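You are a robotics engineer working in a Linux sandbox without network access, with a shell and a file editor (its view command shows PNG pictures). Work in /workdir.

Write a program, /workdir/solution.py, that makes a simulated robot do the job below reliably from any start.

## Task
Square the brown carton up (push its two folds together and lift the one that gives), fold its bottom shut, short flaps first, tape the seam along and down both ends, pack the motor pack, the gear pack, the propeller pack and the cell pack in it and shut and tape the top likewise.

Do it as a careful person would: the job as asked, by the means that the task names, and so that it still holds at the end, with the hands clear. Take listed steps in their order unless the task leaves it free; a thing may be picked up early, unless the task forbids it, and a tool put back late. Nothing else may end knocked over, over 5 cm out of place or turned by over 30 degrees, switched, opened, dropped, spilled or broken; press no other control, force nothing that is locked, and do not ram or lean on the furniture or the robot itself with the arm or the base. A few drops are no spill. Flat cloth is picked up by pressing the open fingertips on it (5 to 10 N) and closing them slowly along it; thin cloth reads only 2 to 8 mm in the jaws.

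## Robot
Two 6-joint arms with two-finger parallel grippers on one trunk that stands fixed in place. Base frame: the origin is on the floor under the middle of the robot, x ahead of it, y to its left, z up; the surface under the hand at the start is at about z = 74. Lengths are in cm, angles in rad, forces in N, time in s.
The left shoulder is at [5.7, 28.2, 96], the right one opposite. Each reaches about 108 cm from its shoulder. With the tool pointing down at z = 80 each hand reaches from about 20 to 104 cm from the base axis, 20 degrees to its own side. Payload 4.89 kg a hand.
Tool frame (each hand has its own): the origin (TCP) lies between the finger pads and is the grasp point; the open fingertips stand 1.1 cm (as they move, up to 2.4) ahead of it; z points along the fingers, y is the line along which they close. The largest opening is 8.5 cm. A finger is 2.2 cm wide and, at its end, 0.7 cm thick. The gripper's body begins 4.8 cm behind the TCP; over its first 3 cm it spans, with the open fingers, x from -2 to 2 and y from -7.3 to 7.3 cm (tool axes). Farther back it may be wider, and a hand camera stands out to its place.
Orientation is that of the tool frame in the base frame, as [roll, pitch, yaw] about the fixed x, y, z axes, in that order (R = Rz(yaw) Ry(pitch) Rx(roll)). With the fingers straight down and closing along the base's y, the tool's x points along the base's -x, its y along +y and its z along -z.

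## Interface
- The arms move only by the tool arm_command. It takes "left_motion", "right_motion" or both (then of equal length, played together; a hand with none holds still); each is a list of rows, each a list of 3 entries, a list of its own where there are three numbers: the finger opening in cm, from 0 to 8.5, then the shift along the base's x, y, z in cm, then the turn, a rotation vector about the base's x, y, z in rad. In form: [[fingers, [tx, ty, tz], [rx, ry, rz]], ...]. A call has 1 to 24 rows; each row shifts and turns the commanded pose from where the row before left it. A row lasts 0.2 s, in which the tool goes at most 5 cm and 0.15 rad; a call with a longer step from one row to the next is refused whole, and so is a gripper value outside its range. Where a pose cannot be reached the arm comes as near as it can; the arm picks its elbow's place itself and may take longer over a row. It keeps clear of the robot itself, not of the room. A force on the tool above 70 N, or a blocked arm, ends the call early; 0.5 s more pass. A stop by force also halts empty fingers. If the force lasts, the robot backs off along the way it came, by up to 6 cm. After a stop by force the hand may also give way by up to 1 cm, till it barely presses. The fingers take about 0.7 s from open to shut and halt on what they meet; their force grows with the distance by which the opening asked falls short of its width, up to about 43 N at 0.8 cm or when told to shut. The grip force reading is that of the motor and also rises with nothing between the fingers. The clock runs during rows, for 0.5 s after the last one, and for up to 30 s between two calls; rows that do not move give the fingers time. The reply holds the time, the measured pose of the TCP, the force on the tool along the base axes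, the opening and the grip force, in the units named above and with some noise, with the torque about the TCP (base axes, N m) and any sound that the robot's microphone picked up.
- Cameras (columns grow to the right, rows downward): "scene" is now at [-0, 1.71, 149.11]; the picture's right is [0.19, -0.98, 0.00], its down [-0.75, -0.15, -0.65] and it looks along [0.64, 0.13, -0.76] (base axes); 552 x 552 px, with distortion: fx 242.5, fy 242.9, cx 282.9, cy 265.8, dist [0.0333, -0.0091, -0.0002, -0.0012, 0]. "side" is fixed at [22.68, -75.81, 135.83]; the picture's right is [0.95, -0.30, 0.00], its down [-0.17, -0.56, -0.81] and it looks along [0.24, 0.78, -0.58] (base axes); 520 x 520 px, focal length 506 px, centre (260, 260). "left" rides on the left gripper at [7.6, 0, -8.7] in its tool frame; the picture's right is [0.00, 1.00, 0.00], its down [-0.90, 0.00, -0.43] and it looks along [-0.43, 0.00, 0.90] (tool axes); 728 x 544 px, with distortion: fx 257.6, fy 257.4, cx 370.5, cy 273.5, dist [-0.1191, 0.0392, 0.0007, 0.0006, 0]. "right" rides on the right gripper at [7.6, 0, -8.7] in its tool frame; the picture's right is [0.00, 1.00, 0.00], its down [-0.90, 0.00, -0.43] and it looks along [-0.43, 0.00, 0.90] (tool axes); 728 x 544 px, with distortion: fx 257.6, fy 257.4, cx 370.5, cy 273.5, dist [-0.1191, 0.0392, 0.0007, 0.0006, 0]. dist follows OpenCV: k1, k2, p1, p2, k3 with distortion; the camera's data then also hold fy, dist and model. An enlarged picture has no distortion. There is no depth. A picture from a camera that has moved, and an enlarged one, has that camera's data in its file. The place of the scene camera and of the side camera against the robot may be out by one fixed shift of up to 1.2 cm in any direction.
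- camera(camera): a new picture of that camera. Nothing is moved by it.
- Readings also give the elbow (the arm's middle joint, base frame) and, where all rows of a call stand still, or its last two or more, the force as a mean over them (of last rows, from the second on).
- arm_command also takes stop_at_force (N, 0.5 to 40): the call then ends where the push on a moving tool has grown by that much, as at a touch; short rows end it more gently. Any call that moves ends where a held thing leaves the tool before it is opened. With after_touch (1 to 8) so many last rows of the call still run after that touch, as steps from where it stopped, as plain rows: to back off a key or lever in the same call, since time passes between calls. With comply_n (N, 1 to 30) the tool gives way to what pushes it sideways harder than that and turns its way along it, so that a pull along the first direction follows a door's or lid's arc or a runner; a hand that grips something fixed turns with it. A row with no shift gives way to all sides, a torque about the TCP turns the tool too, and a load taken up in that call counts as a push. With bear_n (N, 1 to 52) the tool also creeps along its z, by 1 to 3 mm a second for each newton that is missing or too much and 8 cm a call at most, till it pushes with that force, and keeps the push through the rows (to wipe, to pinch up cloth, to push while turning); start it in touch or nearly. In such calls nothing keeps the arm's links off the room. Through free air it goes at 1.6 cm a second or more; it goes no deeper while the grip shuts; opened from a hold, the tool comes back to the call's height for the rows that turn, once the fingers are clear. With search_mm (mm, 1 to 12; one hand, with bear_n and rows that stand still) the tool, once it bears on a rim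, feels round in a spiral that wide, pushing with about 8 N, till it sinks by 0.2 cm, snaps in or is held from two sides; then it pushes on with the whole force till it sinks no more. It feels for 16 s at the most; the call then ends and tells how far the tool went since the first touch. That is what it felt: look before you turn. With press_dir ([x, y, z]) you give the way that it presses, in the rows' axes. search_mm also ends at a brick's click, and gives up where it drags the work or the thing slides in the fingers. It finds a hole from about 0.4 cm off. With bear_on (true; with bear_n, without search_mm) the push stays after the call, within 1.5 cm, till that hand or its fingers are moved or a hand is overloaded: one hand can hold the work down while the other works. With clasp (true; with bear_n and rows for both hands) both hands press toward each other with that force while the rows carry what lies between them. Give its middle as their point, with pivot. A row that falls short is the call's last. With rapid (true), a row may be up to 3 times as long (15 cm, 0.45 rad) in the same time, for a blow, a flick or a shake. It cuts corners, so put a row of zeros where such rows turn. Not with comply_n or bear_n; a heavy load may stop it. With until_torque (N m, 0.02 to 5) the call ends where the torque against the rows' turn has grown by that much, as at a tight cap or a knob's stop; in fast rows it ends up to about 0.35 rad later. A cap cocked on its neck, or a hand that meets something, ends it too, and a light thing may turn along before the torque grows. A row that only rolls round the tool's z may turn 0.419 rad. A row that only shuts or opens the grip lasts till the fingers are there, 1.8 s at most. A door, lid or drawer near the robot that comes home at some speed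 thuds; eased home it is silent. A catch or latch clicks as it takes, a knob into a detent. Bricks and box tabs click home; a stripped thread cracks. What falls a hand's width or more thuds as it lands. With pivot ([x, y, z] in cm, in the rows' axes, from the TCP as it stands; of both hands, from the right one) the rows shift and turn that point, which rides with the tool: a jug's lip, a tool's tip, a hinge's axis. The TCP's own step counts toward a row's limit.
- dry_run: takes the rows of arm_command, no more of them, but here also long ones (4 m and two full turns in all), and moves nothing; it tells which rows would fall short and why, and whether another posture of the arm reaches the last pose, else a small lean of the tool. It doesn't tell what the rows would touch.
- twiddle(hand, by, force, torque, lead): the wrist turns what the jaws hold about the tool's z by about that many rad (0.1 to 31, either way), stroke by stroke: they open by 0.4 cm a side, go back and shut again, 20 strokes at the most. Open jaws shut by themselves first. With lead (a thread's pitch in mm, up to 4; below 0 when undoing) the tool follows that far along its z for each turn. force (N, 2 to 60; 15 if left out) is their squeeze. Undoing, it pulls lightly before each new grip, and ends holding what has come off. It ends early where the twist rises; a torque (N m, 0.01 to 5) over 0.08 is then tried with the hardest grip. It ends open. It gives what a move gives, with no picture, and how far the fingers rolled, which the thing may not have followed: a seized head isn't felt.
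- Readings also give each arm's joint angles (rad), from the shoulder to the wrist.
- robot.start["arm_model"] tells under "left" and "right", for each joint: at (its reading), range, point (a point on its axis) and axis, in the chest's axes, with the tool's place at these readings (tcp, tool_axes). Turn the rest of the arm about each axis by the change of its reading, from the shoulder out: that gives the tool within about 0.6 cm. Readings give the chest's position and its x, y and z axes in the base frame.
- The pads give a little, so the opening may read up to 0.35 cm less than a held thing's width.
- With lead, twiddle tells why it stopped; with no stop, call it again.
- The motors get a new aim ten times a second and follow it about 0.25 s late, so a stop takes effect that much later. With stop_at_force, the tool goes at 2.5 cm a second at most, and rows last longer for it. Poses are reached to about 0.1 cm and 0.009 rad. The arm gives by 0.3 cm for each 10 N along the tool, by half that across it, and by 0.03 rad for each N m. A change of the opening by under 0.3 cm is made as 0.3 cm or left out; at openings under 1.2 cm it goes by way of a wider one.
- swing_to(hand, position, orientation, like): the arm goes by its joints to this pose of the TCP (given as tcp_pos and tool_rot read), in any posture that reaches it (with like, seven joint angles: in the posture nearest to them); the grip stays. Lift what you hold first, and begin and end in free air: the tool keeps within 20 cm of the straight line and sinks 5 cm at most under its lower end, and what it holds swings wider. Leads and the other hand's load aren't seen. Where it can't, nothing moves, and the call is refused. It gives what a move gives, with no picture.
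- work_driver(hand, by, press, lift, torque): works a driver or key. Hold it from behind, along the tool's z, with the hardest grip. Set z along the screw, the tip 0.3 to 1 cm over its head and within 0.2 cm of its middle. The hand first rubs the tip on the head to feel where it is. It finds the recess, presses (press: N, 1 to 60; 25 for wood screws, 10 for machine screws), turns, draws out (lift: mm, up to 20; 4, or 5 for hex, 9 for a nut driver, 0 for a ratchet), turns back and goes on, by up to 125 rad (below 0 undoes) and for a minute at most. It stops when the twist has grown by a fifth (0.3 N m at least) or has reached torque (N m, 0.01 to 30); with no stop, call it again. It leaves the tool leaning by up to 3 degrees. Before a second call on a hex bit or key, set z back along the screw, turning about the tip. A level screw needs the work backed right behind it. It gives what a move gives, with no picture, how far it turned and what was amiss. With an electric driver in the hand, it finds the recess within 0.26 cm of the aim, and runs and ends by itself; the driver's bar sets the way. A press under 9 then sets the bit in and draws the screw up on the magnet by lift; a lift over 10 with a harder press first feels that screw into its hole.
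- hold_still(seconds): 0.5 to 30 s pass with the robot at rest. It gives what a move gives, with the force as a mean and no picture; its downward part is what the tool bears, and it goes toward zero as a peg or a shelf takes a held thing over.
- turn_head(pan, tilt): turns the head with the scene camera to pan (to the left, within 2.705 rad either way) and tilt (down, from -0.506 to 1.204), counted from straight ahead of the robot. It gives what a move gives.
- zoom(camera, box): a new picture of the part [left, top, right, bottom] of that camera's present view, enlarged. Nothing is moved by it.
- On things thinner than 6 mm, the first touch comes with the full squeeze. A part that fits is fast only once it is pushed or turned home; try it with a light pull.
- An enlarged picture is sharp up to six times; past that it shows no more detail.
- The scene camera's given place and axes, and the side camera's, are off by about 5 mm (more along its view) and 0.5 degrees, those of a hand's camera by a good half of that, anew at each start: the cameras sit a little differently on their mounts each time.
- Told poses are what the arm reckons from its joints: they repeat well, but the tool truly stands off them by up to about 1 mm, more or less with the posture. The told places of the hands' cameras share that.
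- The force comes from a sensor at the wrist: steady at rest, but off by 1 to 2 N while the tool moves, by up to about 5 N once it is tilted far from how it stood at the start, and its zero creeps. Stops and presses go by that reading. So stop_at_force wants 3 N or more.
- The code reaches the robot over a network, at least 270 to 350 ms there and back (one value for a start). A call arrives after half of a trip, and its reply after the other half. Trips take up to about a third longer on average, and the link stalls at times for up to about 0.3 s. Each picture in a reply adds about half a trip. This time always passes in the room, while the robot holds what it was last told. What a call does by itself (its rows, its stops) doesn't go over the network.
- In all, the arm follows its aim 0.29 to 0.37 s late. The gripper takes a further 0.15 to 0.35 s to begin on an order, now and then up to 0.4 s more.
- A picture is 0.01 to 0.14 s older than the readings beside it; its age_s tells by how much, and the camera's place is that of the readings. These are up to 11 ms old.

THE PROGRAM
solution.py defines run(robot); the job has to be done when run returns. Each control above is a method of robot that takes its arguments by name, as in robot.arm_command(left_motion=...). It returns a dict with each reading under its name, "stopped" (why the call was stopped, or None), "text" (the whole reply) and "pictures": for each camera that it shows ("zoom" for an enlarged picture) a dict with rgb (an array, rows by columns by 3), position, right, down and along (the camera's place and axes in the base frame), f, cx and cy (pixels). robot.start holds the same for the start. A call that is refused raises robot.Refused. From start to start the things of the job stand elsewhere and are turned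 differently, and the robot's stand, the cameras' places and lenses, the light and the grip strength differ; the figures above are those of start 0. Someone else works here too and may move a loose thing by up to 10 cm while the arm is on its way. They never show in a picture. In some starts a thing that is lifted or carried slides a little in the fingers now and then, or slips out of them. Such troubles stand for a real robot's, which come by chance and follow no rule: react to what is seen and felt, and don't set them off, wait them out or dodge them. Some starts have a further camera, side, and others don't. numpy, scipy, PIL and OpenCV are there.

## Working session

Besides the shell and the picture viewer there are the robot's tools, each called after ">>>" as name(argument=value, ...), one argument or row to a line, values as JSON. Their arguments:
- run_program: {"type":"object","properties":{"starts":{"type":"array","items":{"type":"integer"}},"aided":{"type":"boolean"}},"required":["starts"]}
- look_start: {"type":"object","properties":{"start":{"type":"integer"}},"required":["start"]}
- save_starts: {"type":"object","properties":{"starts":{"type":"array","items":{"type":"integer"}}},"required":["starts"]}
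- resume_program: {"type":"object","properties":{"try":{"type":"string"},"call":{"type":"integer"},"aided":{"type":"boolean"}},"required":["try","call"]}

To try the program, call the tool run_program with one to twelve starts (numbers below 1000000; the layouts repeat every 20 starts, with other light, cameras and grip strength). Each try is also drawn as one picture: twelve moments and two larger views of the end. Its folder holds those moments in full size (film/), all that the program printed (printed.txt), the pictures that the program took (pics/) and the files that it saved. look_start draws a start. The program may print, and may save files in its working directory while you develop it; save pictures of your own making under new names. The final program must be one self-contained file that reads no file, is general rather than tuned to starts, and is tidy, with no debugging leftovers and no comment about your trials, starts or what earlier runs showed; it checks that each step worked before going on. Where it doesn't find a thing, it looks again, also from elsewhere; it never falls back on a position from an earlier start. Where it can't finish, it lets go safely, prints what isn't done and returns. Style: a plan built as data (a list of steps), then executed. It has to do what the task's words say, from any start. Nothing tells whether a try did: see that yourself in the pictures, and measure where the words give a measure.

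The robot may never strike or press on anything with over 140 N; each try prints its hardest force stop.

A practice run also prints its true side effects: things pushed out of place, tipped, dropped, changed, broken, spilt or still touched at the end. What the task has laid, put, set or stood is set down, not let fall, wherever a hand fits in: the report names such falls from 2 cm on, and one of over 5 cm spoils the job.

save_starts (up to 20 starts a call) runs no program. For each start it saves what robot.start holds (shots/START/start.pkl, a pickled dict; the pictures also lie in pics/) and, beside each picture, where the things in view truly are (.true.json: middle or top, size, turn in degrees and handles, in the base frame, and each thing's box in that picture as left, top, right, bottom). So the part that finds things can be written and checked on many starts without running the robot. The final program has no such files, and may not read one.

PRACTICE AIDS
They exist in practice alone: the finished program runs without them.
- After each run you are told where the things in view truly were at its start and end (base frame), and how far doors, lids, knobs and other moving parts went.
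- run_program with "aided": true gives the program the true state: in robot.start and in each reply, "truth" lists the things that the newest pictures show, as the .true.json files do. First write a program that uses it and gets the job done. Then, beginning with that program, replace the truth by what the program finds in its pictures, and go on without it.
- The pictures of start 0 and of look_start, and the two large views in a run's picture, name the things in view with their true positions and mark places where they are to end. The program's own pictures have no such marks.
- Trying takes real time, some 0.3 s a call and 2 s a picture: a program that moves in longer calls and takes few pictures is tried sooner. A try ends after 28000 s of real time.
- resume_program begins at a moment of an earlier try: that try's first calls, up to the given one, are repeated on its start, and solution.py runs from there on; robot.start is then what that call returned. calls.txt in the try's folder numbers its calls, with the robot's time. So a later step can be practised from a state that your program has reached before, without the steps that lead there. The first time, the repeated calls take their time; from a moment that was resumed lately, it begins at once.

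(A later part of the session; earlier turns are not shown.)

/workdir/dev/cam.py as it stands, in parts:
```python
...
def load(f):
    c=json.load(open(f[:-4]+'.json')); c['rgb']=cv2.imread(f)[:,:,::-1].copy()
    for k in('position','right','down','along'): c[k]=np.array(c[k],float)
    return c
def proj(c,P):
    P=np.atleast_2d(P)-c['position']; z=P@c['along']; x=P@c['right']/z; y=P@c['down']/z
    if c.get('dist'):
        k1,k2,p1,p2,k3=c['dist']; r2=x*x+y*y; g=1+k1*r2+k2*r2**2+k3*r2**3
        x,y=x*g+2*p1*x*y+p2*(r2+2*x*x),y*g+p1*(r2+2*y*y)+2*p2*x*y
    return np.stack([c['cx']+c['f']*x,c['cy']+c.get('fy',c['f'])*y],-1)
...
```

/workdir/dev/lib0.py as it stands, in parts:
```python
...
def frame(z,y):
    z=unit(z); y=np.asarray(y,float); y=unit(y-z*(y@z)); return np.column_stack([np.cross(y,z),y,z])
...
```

```bash
mkdir -p /workdir/src; cd /workdir/src; cat > a_core.py <<'E'
"""Square up a flat carton, tape its bottom shut, pack it, and tape its top shut.

Lengths are in cm and forces in N, in the robot's base frame. Angles are in degrees, those
of the joints in rad. A pose is a 4 x 4 matrix. A key is a hand's pose with its finger
opening. A leg gives keys to one hand or to both, which then pass them together.
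"""
import math

import cv2
import numpy as np
from scipy.spatial.transform import Rotation

HANDS = ("left", "right")
X, Y, Z = np.eye(3)
TABLE = 74.0


class Failure(Exception):
    """A step did not work and cannot be put right."""


# ------------------------------------------------------------------ geometry

def sin(degrees):
    return math.sin(math.radians(degrees))


def cos(degrees):
    return math.cos(math.radians(degrees))


def vec(*values):
    return np.array(values, float)


def unit(v):
    return v / np.linalg.norm(v, axis=-1, keepdims=True)


def dot(a, b):
    return (a * b).sum(-1)


def cross(a, b):
    return a[..., [1, 2, 0]] * b[..., [2, 0, 1]] - a[..., [2, 0, 1]] * b[..., [1, 2, 0]]


def shift(x=0.0, y=0.0, z=0.0):
    pose = np.eye(4)
    pose[:3, 3] = x, y, z
    return pose


def spin(axis, degrees):
    """The pose that is turned about "x", "y" or "z"."""
    i, j = {"x": (1, 2), "y": (2, 0), "z": (0, 1)}[axis]
    pose = np.eye(4)
    pose[i, i] = pose[j, j] = cos(degrees)
    pose[j, i], pose[i, j] = sin(degrees), -sin(degrees)
    return pose


def place(x, y, yaw):
    """A level pose on the table."""
    return shift(x, y, TABLE) @ spin("z", yaw)


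def yaw_of(pose):
    return math.degrees(math.atan2(pose[1, 0], pose[0, 0]))


def spot_of(pose):
    return vec(pose[0, 3], pose[1, 3], yaw_of(pose))


def carried(pose, points):
    return points @ pose[:3, :3].T + pose[:3, 3]


def difference(start, end):
    """The shift and the rotation vector that lead from one pose to another."""
    return end[:3, 3] - start[:3, 3], Rotation.from_matrix(end[:3, :3] @ start[:3, :3].T).as_rotvec()


def moved(pose, by, turn):
    result = shift(*(pose[:3, 3] + by))
    result[:3, :3] = Rotation.from_rotvec(turn).as_matrix() @ pose[:3, :3]
    return result


def raised(key, height):
    return shift(z=height) @ key[0], key[1]


def backed(key, distance):
    return key[0] @ shift(z=-distance), key[1]


def finger_reach(opening):
    """How far the fingertips stand ahead of the TCP."""
    return math.sqrt(5.7 ** 2 - (opening / 2 - 0.5) ** 2) - 3.28


def leaning(bearing, lean):
    """Fingers down, with the camera toward the bearing and the hand leaning that way."""
    return spin("z", bearing) @ spin("y", lean) @ spin("x", 180)


def touching(frame, point, attitude, opening, x=0.0, y=0.0):
    """The key that puts the spot (x, y) of the fingertips on a point given in the frame."""
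    return frame @ shift(*point) @ attitude @ shift(-x, -y, -finger_reach(opening)), opening


# ------------------------------------------------------------------ the arms' model

SIDE = {"left": -1, "right": 1}
UPPER_ARM, FOREARM, OFFSET, WRIST, TOOL = 42.5, 39.2, 13.4, 10.0, 24.2
JOINT_LOW = vec(-2.9, -0.7, 0.25, -1.05, 0.3, -2.95)
JOINT_HIGH = vec(2.9, 1.9, 2.75, 4.6, 2.84, 2.95)


def shoulder(hand):
    return vec(6, -42 * SIDE[hand], 96)


def arm_plane(hand, pan):
    """The level direction in which the arm points, and the one to which its links stand off."""
    ahead = np.stack([np.cos(pan), np.sin(pan), 0 * pan], -1)
    return ahead, SIDE[hand] * cross(Z, ahead)


def joints_for(hand, poses):
    """Joint angles for tool poses; the elbow's angle goes below zero out of reach."""
    side, x, z = SIDE[hand], poses[:, :3, 0], poses[:, :3, 2]
    wrist = poses[:, :3, 3] - TOOL * z - shoulder(hand)
    pan = np.arctan2(wrist[:, 1], wrist[:, 0])
    pan -= side * np.arcsin(np.minimum(1, OFFSET / np.hypot(wrist[:, 0], wrist[:, 1])))
    ahead, aside = arm_plane(hand, pan)
    link = unit(side * cross(z, aside))
    out, up = dot(wrist - WRIST * link, ahead), (wrist - WRIST * link)[:, 2]
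    stretch = (out ** 2 + up ** 2 - UPPER_ARM ** 2 - FOREARM ** 2) / (2 * UPPER_ARM * FOREARM)
    elbow = np.arccos(np.clip(stretch, -1, 1)) - np.maximum(0, stretch - 1)
    lift = np.arctan2(out, up) - np.arctan2(FOREARM * np.sin(elbow), UPPER_ARM + FOREARM * np.cos(elbow))
    pitch = (lift + elbow + np.arctan2(link[:, 2], dot(link, ahead)) + 1.34) % (2 * np.pi) - 1.34
    roll = side * np.arctan2(dot(cross(-link, x), z), dot(-link, x))
    return np.stack([side * pan, lift, elbow, pitch, np.arccos(np.clip(dot(z, aside), -1, 1)), roll], -1)


def skeleton(hand, joints):
    """The tool poses at these joint angles, and the arm's links as (from, to, radius, balls)."""
    side = SIDE[hand]
    pan, lift, elbow, pitch, bend, roll = joints.T[:, :, None]
    ahead, aside = arm_plane(hand, side * pan[:, 0])
    base = shoulder(hand) + 0 * ahead
    middle = base + UPPER_ARM * (ahead * np.sin(lift) + Z * np.cos(lift))
    end = middle + FOREARM * (ahead * np.sin(lift + elbow) + Z * np.cos(lift + elbow))
    link = ahead * np.cos(pitch - lift - elbow) + Z * np.sin(pitch - lift - elbow)
    wrist = end + OFFSET * aside + WRIST * link
    z = aside * np.cos(bend) + side * cross(aside, link) * np.sin(bend)
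    x = -link * np.cos(roll) - side * cross(z, link) * np.sin(roll)
    poses = np.tile(np.eye(4), (len(joints), 1, 1))
    poses[:, :3] = np.stack([x, cross(z, x), z, wrist + TOOL * z], -1)
    links = [(base - 12 * Z, base + 2 * Z, 8.0, 3),
             (base + 14 * aside, middle + 14 * aside, 6.0, 8),
             (middle + 2 * aside, end + aside, 4.5, 8),
             (end - aside, end + OFFSET * aside, 4.5, 3),
             (wrist - 5 * link, wrist, 4.5, 2),
             (wrist + 4 * z, wrist + 15.5 * z, 4.2, 4)]
    return poses, links


UPPER_BALLS = 11
WRIST_BALLS = 19
HAND_BALLS = np.array([[8.3, 0, -9.8, 2.3], [-3.4, 0, -10, 2.3], [0, 5.2, -8.5, 1.8], [0, -5.2, -8.5, 1.8],
                       [0, 1.3, -4, 1.5], [0, -1.3, -4, 1.5], [0, 0.3, 0.3, 1.1], [0, -0.3, 0.3, 1.1]])
FINGER_SIGNS = vec(0, 0, 0, 0, 1, -1, 1, -1)
NO_LOAD = np.zeros((0, 4))


def balls_of(hand, joints, openings, load):
    """Centres and radii of balls that cover the arm, its hand and what the hand holds."""
    poses, links = skeleton(hand, joints)
    centres = [a[:, None] + (b - a)[:, None] * np.linspace(0, 1, n)[:, None] for a, b, _, n in links]
    radii = [np.full(n, radius) for _, _, radius, n in links]
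    local = np.tile(np.vstack([HAND_BALLS, load])[:, :3], (len(joints), 1, 1))
    local[:, :len(HAND_BALLS), 1] += np.outer(openings / 2, FINGER_SIGNS)
    centres.append(local @ poses[:, :3, :3].transpose(0, 2, 1) + poses[:, None, :3, 3])
    return np.concatenate(centres, 1), np.concatenate(radii + [HAND_BALLS[:, 3], load[:, 3]])


def gaps(centres, radii, other_centres, other_radii):
    """For each moment, the least gap between two sets of balls."""
    square = (dot(centres, centres)[:, :, None] + dot(other_centres, other_centres)[:, None]
              - 2 * centres @ other_centres.transpose(0, 2, 1))
    return (np.sqrt(np.abs(square)) - radii[:, None] - other_radii).min((1, 2))


# ------------------------------------------------------------------ room to move

def solid(frame, faces):
    """A convex body, from its faces (outward normal, a point on it) in a frame."""
    normals = unit(np.array([normal for normal, _ in faces], float)) @ frame[:3, :3].T
    return normals, dot(normals, carried(frame, np.array([point for _, point in faces], float)))


def block(frame, length, width, height):
    return solid(frame, [(s * axis, s * axis * size / 2) for s in (1, -1) for axis, size in ((X, length), (Y, width))]
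                 + [(Z, Z * height)])


def distance_to(bodies, points):
    return np.min([(points @ normals.T - offsets).max(-1) for normals, offsets in bodies], 0)


ROBOT_BODY = [block(shift(0, 0, 0), 34, 130, 80), block(shift(-4, 0, 0), 20, 16, 160)]


def clearance(joints, openings, loads, bodies):
    """For each moment, the least room that both arms have, with 20 cm counted for a rad of a joint."""
    room, balls = [], {}
    for hand in HANDS:
        centres, radii = balls[hand] = balls_of(hand, joints[hand], openings[hand], loads[hand])
        lower, lower_radii = centres[:, WRIST_BALLS:], radii[WRIST_BALLS:]
        bulky = lower_radii > 1.2
        room += [20 * np.minimum(joints[hand] - JOINT_LOW, JOINT_HIGH - joints[hand]).min(1),
                 gaps(lower, lower_radii, centres[:, :UPPER_BALLS], radii[:UPPER_BALLS]) - 1,
                 (distance_to(bodies + ROBOT_BODY, lower) - lower_radii).min(1),
                 (lower[:, bulky, 2] - lower_radii[bulky] - TABLE).min(1) + 1.5]
    room.append(gaps(*balls["left"], *balls["right"]))
    return np.array(room)


def moments(legs, keys):
    """Both hands' keys at each key of the legs; a hand without keys stays where it is."""
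    keys, track = dict(keys), {hand: [] for hand in HANDS}
    for leg in legs:
        for i in range(max(map(len, leg.values()))):
            keys.update({hand: way[min(i, len(way) - 1)] for hand, way in leg.items()})
            for hand in HANDS:
                track[hand].append(keys[hand])
    return track


def room_along(legs, keys, bodies, loads=None):
    """The room along legs that begin from the keys, as one number for each kind of limit."""
    track = moments(legs, keys)
    joints = {hand: joints_for(hand, np.array([pose for pose, _ in track[hand]])) for hand in HANDS}
    openings = {hand: np.array([opening for _, opening in track[hand]], float) for hand in HANDS}
    return clearance(joints, openings, {hand: (loads or {}).get(hand, NO_LOAD) for hand in HANDS}, bodies).min(1)


def merit(room):
    """Scarce room weighs heavily, plenty of it hardly counts."""
    return -np.log(np.exp(-np.maximum(room, -50) / 1.5).sum() + 0.02) * 1.5


def search(room_of, usual, spread, rounds=8, batch=40):
    """Settings near the usual ones that leave the most room, and the least room they leave."""
    rng = np.random.default_rng(0)
    usual, spread = np.array(usual, float), np.array(spread, float)
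    tried, middle, width = [], usual, spread
    for _ in range(rounds):
        for settings in [middle, *(middle + width * rng.normal(size=(batch, len(usual))))]:
            settings = np.clip(settings, usual - 2 * spread, usual + 2 * spread)
            room = room_of(*settings)
            tried.append((merit(room) - 0.1 * (((settings - usual) / spread) ** 2).sum(), room.min(), settings))
        tried.sort(key=lambda entry: -entry[0])
        best = np.array([settings for _, _, settings in tried[:8]])
        middle, width = best.mean(0), best.std(0) * 1.2 + 0.04 * spread
    return tried[0][2], tried[0][1]


# ------------------------------------------------------------------ moving

class Arms:
    """Moves the hands through keys and keeps the newest readings."""

    def __init__(self, robot):
        self.robot, self.reading, self.sounds = robot, robot.start, []
        self.keys = {hand: (self.pose(hand), min(8.5, max(0.0, self.width(hand)))) for hand in HANDS}
        self.loads = {hand: NO_LOAD for hand in HANDS}

    def pose(self, hand):
        pose = shift(*self.reading[hand + "_tcp_pos"])
        pose[:3, :3] = Rotation.from_euler("xyz", self.reading[hand + "_tool_rot"]).as_matrix()
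        return pose

    def width(self, hand):
        return self.reading[hand + "_gripper_width"]

    def force(self, hand):
        return np.array(self.reading[hand + "_wrist_force"], float)

    def take(self, reading):
        self.reading = reading
        for line in reading["text"].splitlines():
            if line.startswith("heard:"):
                self.sounds += line[6:].replace(",", " ").split()

    def resume_from_reading(self, hands):
        for hand in hands:
            self.keys[hand] = self.pose(hand), self.keys[hand][1]

    def rows_for(self, leg, step, turn):
        """The leg cut into keys that lie at most a step and a turn apart."""
        rows, last = {hand: [] for hand in leg}, {hand: self.keys[hand] for hand in leg}
        for i in range(max(map(len, leg.values()))):
            goal = {hand: way[min(i, len(way) - 1)] for hand, way in leg.items()}
            ways = {hand: difference(last[hand][0], goal[hand][0]) for hand in leg}
            count = max(1, *(math.ceil(max(np.linalg.norm(by) / step, np.linalg.norm(about) / turn) - 1e-6)
                             for by, about in ways.values()))
            for hand, (by, about) in ways.items():
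                rows[hand] += [(moved(last[hand][0], by * k / count, about * k / count), goal[hand][1])
                               for k in range(1, count + 1)]
            last = goal
        return rows

    def follow(self, leg, step=3.0, turn=0.12, **options):
        """Plays a leg in straight lines. Tells whether it was stopped by a touch that was asked for."""
        rows = self.rows_for(leg, step, turn)
        done, total = 0, len(rows[next(iter(leg))])
        while done < total:
            motions = {}
            for hand in leg:
                motions[hand + "_motion"] = motion = []
                for key in rows[hand][done:done + 24]:
                    by, about = difference(self.keys[hand][0], key[0])
                    by, about = by / max(1, np.linalg.norm(by) / 4.99), about / max(1, np.linalg.norm(about) / 0.149)
                    motion.append([float(key[1]), by.tolist(), about.tolist()])
                    self.keys[hand] = moved(self.keys[hand][0], by, about), key[1]
            self.take(self.robot.arm_command(**motions, **options))
            stopped = self.reading["stopped"]
            if not stopped:
                done += 24
                continue
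            self.resume_from_reading(leg)
            if "left the tool" in stopped:
                if any(len(self.loads[hand]) and self.width(hand) < 1 for hand in leg):
                    raise Dropped("what the hand held has slipped out")
                done += int(stopped.split()[3])
            elif "stop_at_force" in options:
                return True
            else:
                raise Failure("a move was " + stopped)
        for hand in leg:
            by, about = difference(self.keys[hand][0], self.pose(hand))
            if np.linalg.norm(by) > 2.0 or np.linalg.norm(about) > 0.15:
                self.resume_from_reading(leg)
                raise Failure(f"the {hand} hand fell short of its way")
        return False

    def grip(self, hand, opening):
        self.follow({hand: [(self.keys[hand][0], opening)]})

    def room_on(self, stops, openings, bodies):
        """The joint angles along straight ways from stop to stop, and the room at each of them."""
        counts = [int(max(np.abs(stops[hand][i + 1] - stops[hand][i]).max() for hand in HANDS) / 0.06) + 1
                  for i in range(len(stops["left"]) - 1)]
        joints = {hand: np.vstack([np.linspace(a, b, n + 1)[1:] for a, b, n in zip(stops[hand], stops[hand][1:], counts)])
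                  for hand in HANDS}
        openings = {hand: np.full(sum(counts), openings[hand]) for hand in HANDS}
        return joints, clearance(joints, openings, self.loads, bodies).min(0)

    def travel(self, goals, bodies, step=4.5, turn=0.14):
        """Takes hands through free air to their goal keys, by a detour where one is needed."""
        rng = np.random.default_rng(1)
        ends = {hand: joints_for(hand, np.array([self.keys[hand][0], goals.get(hand, self.keys[hand])[0]]))
                for hand in HANDS}
        openings = {hand: goals.get(hand, self.keys[hand])[1] for hand in HANDS}
        at_ends = clearance(ends, {hand: np.full(2, openings[hand]) for hand in HANDS}, self.loads, bodies).min(0)
        best = None
        for attempt in range(600):
            stops = {hand: list(ends[hand]) for hand in HANDS}
            for share in () if attempt == 0 else (0.5,) if attempt < 120 else (0.2, 0.8):
                for hand in HANDS:
                    via = ends[hand][0] + (ends[hand][1] - ends[hand][0]) * (share + rng.uniform(-0.2, 0.2))
                    detour = rng.normal([0, -0.15, 0, 0, 0, 0], 0.2) * rng.uniform(0.2, 1 + attempt / 300)
                    stops[hand].insert(-1, via + detour * (hand in goals))
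            joints, room = self.room_on(stops, openings, bodies)
            gone = np.arange(len(room))
            wanted = np.minimum(3.0, np.minimum(at_ends[0] + 0.25 * gone, at_ends[1] + 0.25 * gone[::-1]) - 0.3)
            cost = len(room) + 40 * max(0, (wanted - room).max())
            if (room > np.minimum(wanted, 0.7)).all() and (best is None or cost < best[0]):
                best = cost, joints, cost == len(room)
            if best and (attempt == 0 and best[2] or attempt in (119, 299)):
                break
        if best is None:
            raise Failure("no free way for the arms")
        self.follow({hand: [(pose, openings[hand]) for pose in skeleton(hand, best[1][hand])[0]] for hand in goals},
                    step, turn)
        self.resume_from_reading(goals)


class Dropped(Failure):
    """What a hand held has left it."""
E
cat > /tmp/t.py <<'E'
exec(open('/workdir/src/a_core.py').read())
import pickle,time
st=pickle.load(open('/workdir/shots/3/start.pkl','rb'))
class R: start=st
a=Arms(R)
for h in HANDS:
    q=joints_for(h,a.pose(h)[None]); print(q.round(3),st[h+'_joint angles']); print(np.abs(skeleton(h,q)[0][0]-a.pose(h)).max())
    q=np.random.uniform(JOINT_LOW,JOINT_HIGH,(1000,6)); q[:,0]*=.4;q[:,1]=abs(q[:,1])/2; q[:,2]*=.8;e=np.abs(joints_for(h,skeleton(h,q)[0])-q).max(1); print((e<1e-6).mean())
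print(leaning(0,20).round(2), leaning(180,0).round(2))
t=time.time(); print(room_along([{'left':[a.keys['left']]*50}],a.keys,[]),time.time()-t)
E
python3 /tmp/t.py; cd /workdir; grep -h -o "heard.*" runs/03*/printed.txt | sort | uniq -c
```

```text
[[0.016 0.019 1.772 1.79  1.57  0.015]] [0.016, 0.019, 0.0, 1.772, 1.791, 1.571, 0.016]
1.4210854715202004e-14
1.0
[[0.087 0.228 1.714 1.942 1.57  0.087]] [0.087, 0.229, 0.0, 1.714, 1.943, 1.571, 0.087]
2.1316282072803006e-14
1.0
[[ 0.94  0.   -0.34  0.  ]
 [ 0.   -1.   -0.    0.  ]
 [-0.34  0.   -0.94  0.  ]
 [ 0.    0.    0.    1.  ]] [[-1.  0.  0.  0.]
 [ 0.  1.  0.  0.]
 [ 0.  0. -1.  0.]
 [ 0.  0.  0.  1.]]
[14.37467921 26.95583621 33.24999919 35.7477389  18.55959957 27.30430501
 33.15999906 28.9677389  38.05520728] 0.003268718719482422
      5 heard: rip
      2 heard: rip, rip
      1 heard: rip, rip, rip
      1 heard: snap
```

```bash
cd /workdir/dev; cat > t5.py <<'E'
from cam import *
import glob
np.set_printoptions(precision=2,suppress=True,linewidth=220)
def truth(s):
    T={}
    for f in glob.glob(f'../shots/{s}/pics/*.true.json'):
        d=json.load(open(f)); L=d if isinstance(d,list) else d.get('things',d)
        for t in L: T[t['name']]=t
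    return T
def fr(t,p):
    a=np.radians(t['yaw']); c,s=np.cos(a),np.sin(a); p=np.atleast_2d(p)
    return np.array(t['centre'])+p@np.array([[c,s,0],[-s,c,0],[0,0,1]])
for s in range(20):
    T=truth(s); c=load(glob.glob(f'../shots/{s}/pics/*scene.png')[0]); hsv=cv2.cvtColor(c['rgb'].astype(np.float32)/255,cv2.COLOR_RGB2HSV)
    def col(P):
        uv=proj(c,P).round().astype(int).clip(0,551); m=np.median(hsv[uv[:,1],uv[:,0]],0); return f'{m[0]:3.0f} {m[1]:.2f} {m[2]:.2f}'
    g=np.array([(x,y,0) for x in np.linspace(-1,1,9) for y in np.linspace(-1,1,9)])
    k=T['brown carton']; o=f'{s:2d} cart '+col(fr(k,g*[12,9,0]+[7.5,0,0.6]))+' wood '+col(fr(k,g*[12,1,0]+[7.5,15.5,0]))+' wood2 '+col(fr(k,g*[12,1,0]+[7.5,-14.5,0]))
    if 'packing tray' in T: o+=' tray '+col(fr(T['packing tray'],g*[0.5,10,0]))
    if 'blue tape gun' in T: o+=' hub '+col(fr(T['blue tape gun'],g*[1.5,1.5,0]+[3.6,0.9,2.9]))+' hnd '+col(fr(T['blue tape gun'],g*[3,.3,0]+[-9,-1.7,1]))+' roll '+col(fr(T['blue tape gun'],g*[.2,1,0]+[8,0.9,2.9]))
    if 'carton leaflet' in T: o+=' leaf '+col(fr(T['carton leaflet'],g*[18,0,0]+[0,-8,-10.5]))
    print(o)
print(T['carton leaflet'])
E
python3 t5.py
```

```text
 0 cart  31 0.56 0.62 wood  32 0.45 0.73 wood2  32 0.47 0.57 tray  30 0.23 0.46 leaf  32 0.22 0.80
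 1 cart  29 0.46 0.80 wood  31 0.34 0.91 wood2  29 0.42 0.57 tray 343 0.10 0.33 leaf  24 0.16 0.89
 2 cart  32 0.44 0.91 wood  35 0.33 0.98 wood2  34 0.35 0.92 tray 196 0.05 0.89
 3 cart  34 0.44 0.81 wood  38 0.33 0.92 wood2  34 0.37 0.75
 4 cart  33 0.45 0.77 wood  37 0.32 0.92 wood2  34 0.36 0.75 tray 204 0.28 0.79 leaf  35 0.08 0.96
 5 cart  32 0.51 0.87 wood  36 0.40 0.98 wood2  33 0.47 0.66 tray  34 0.39 0.45 hub 210 0.59 0.61 hnd 210 0.34 0.66 roll  30 0.73 0.82 leaf  58 0.10 1.00
 6 cart  35 0.44 0.69 wood  37 0.41 0.78 wood2  37 0.34 0.73 tray  84 0.08 0.71 hub 212 0.48 0.55 hnd 213 0.57 0.47 roll 211 0.68 0.58
 7 cart  33 0.35 0.75 wood  38 0.20 0.92 wood2  34 0.25 0.72 tray 219 0.29 0.58 hub 215 0.68 0.70 hnd 220 0.09 0.84 roll  34 0.66 0.77 leaf 218 0.04 0.91
 8 cart  34 0.42 0.78 wood  39 0.31 0.89 wood2  35 0.33 0.73 tray 207 0.07 0.44 leaf  44 0.06 0.91
 9 cart  33 0.47 0.75 wood  37 0.35 0.85 wood2  35 0.39 0.71 tray  80 0.14 0.45 hub 212 0.66 0.56 hnd 214 0.50 0.56 roll  28 0.49 0.49 leaf  40 0.13 0.87
10 cart  34 0.42 0.84 wood  40 0.27 0.96 wood2  33 0.36 0.71 tray  30 0.03 0.34
11 cart  35 0.46 0.88 wood  34 0.19 0.82 wood2  34 0.40 0.80 tray  33 0.15 0.43 hub 211 0.59 0.66 hnd  31 0.12 0.84 roll  30 0.47 0.66 leaf  34 0.17 0.90
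12 cart  33 0.46 0.73 wood  36 0.35 0.80 wood2  34 0.38 0.68 tray   9 0.16 0.36
13 cart  32 0.44 0.76 wood  35 0.33 0.85 wood2  33 0.35 0.77
14 cart  30 0.46 0.67 wood  31 0.37 0.75 wood2  31 0.44 0.42 tray 111 0.09 0.60
15 cart  30 0.51 0.89 wood  35 0.37 1.00 wood2  30 0.48 0.72 tray  19 0.14 0.53 hub 213 0.54 0.67 hnd 214 0.50 0.69 roll  30 0.49 0.81 leaf  32 0.22 0.95
16 cart  31 0.46 0.84 wood  34 0.35 0.95 wood2  32 0.39 0.82 tray  36 0.10 0.67 leaf  33 0.13 0.99
17 cart  34 0.43 0.84 wood  38 0.31 0.93 wood2  35 0.35 0.80 tray 150 0.43 0.71 hub 212 0.63 0.68 hnd 213 0.63 0.64 roll  32 0.76 0.61 leaf  36 0.11 0.93
18 cart  30 0.53 0.99 wood  32 0.36 0.98 wood2  29 0.48 0.91 tray  24 0.21 0.56 hub 211 0.52 0.64 hnd 215 0.29 0.55 roll  25 0.82 0.52 leaf  29 0.35 0.77
19 cart  32 0.48 0.85 wood  34 0.39 0.92 wood2  33 0.42 0.83 tray  27 0.13 0.36 leaf  33 0.18 0.95
{'name': 'carton leaflet', 'centre': [84.2, -2.6, 87.3], 'size': [42.0, 19.3, 26.5], 'yaw': -94.0, 'tilt': 0, 'foot_top_z': [74.0, 100.5], 'box': [-209, 250, 311, 635]}
```

```bash
cd /workdir; python3 - <<'E'
from PIL import Image
import glob
ims=[Image.open(glob.glob(f'shots/{s}/pics/*{c}.png')[0]) for s,c in ((7,'left'),(10,'left'),(7,'right'),(18,'right'))]
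m=Image.new('RGB',(1456,760))
for i,im in enumerate(ims): m.paste(im.crop((0,0,728,380)),((i%2)*728,(i//2)*380))
m.save('pics/m.png')
E
```

```text
(no output)
```

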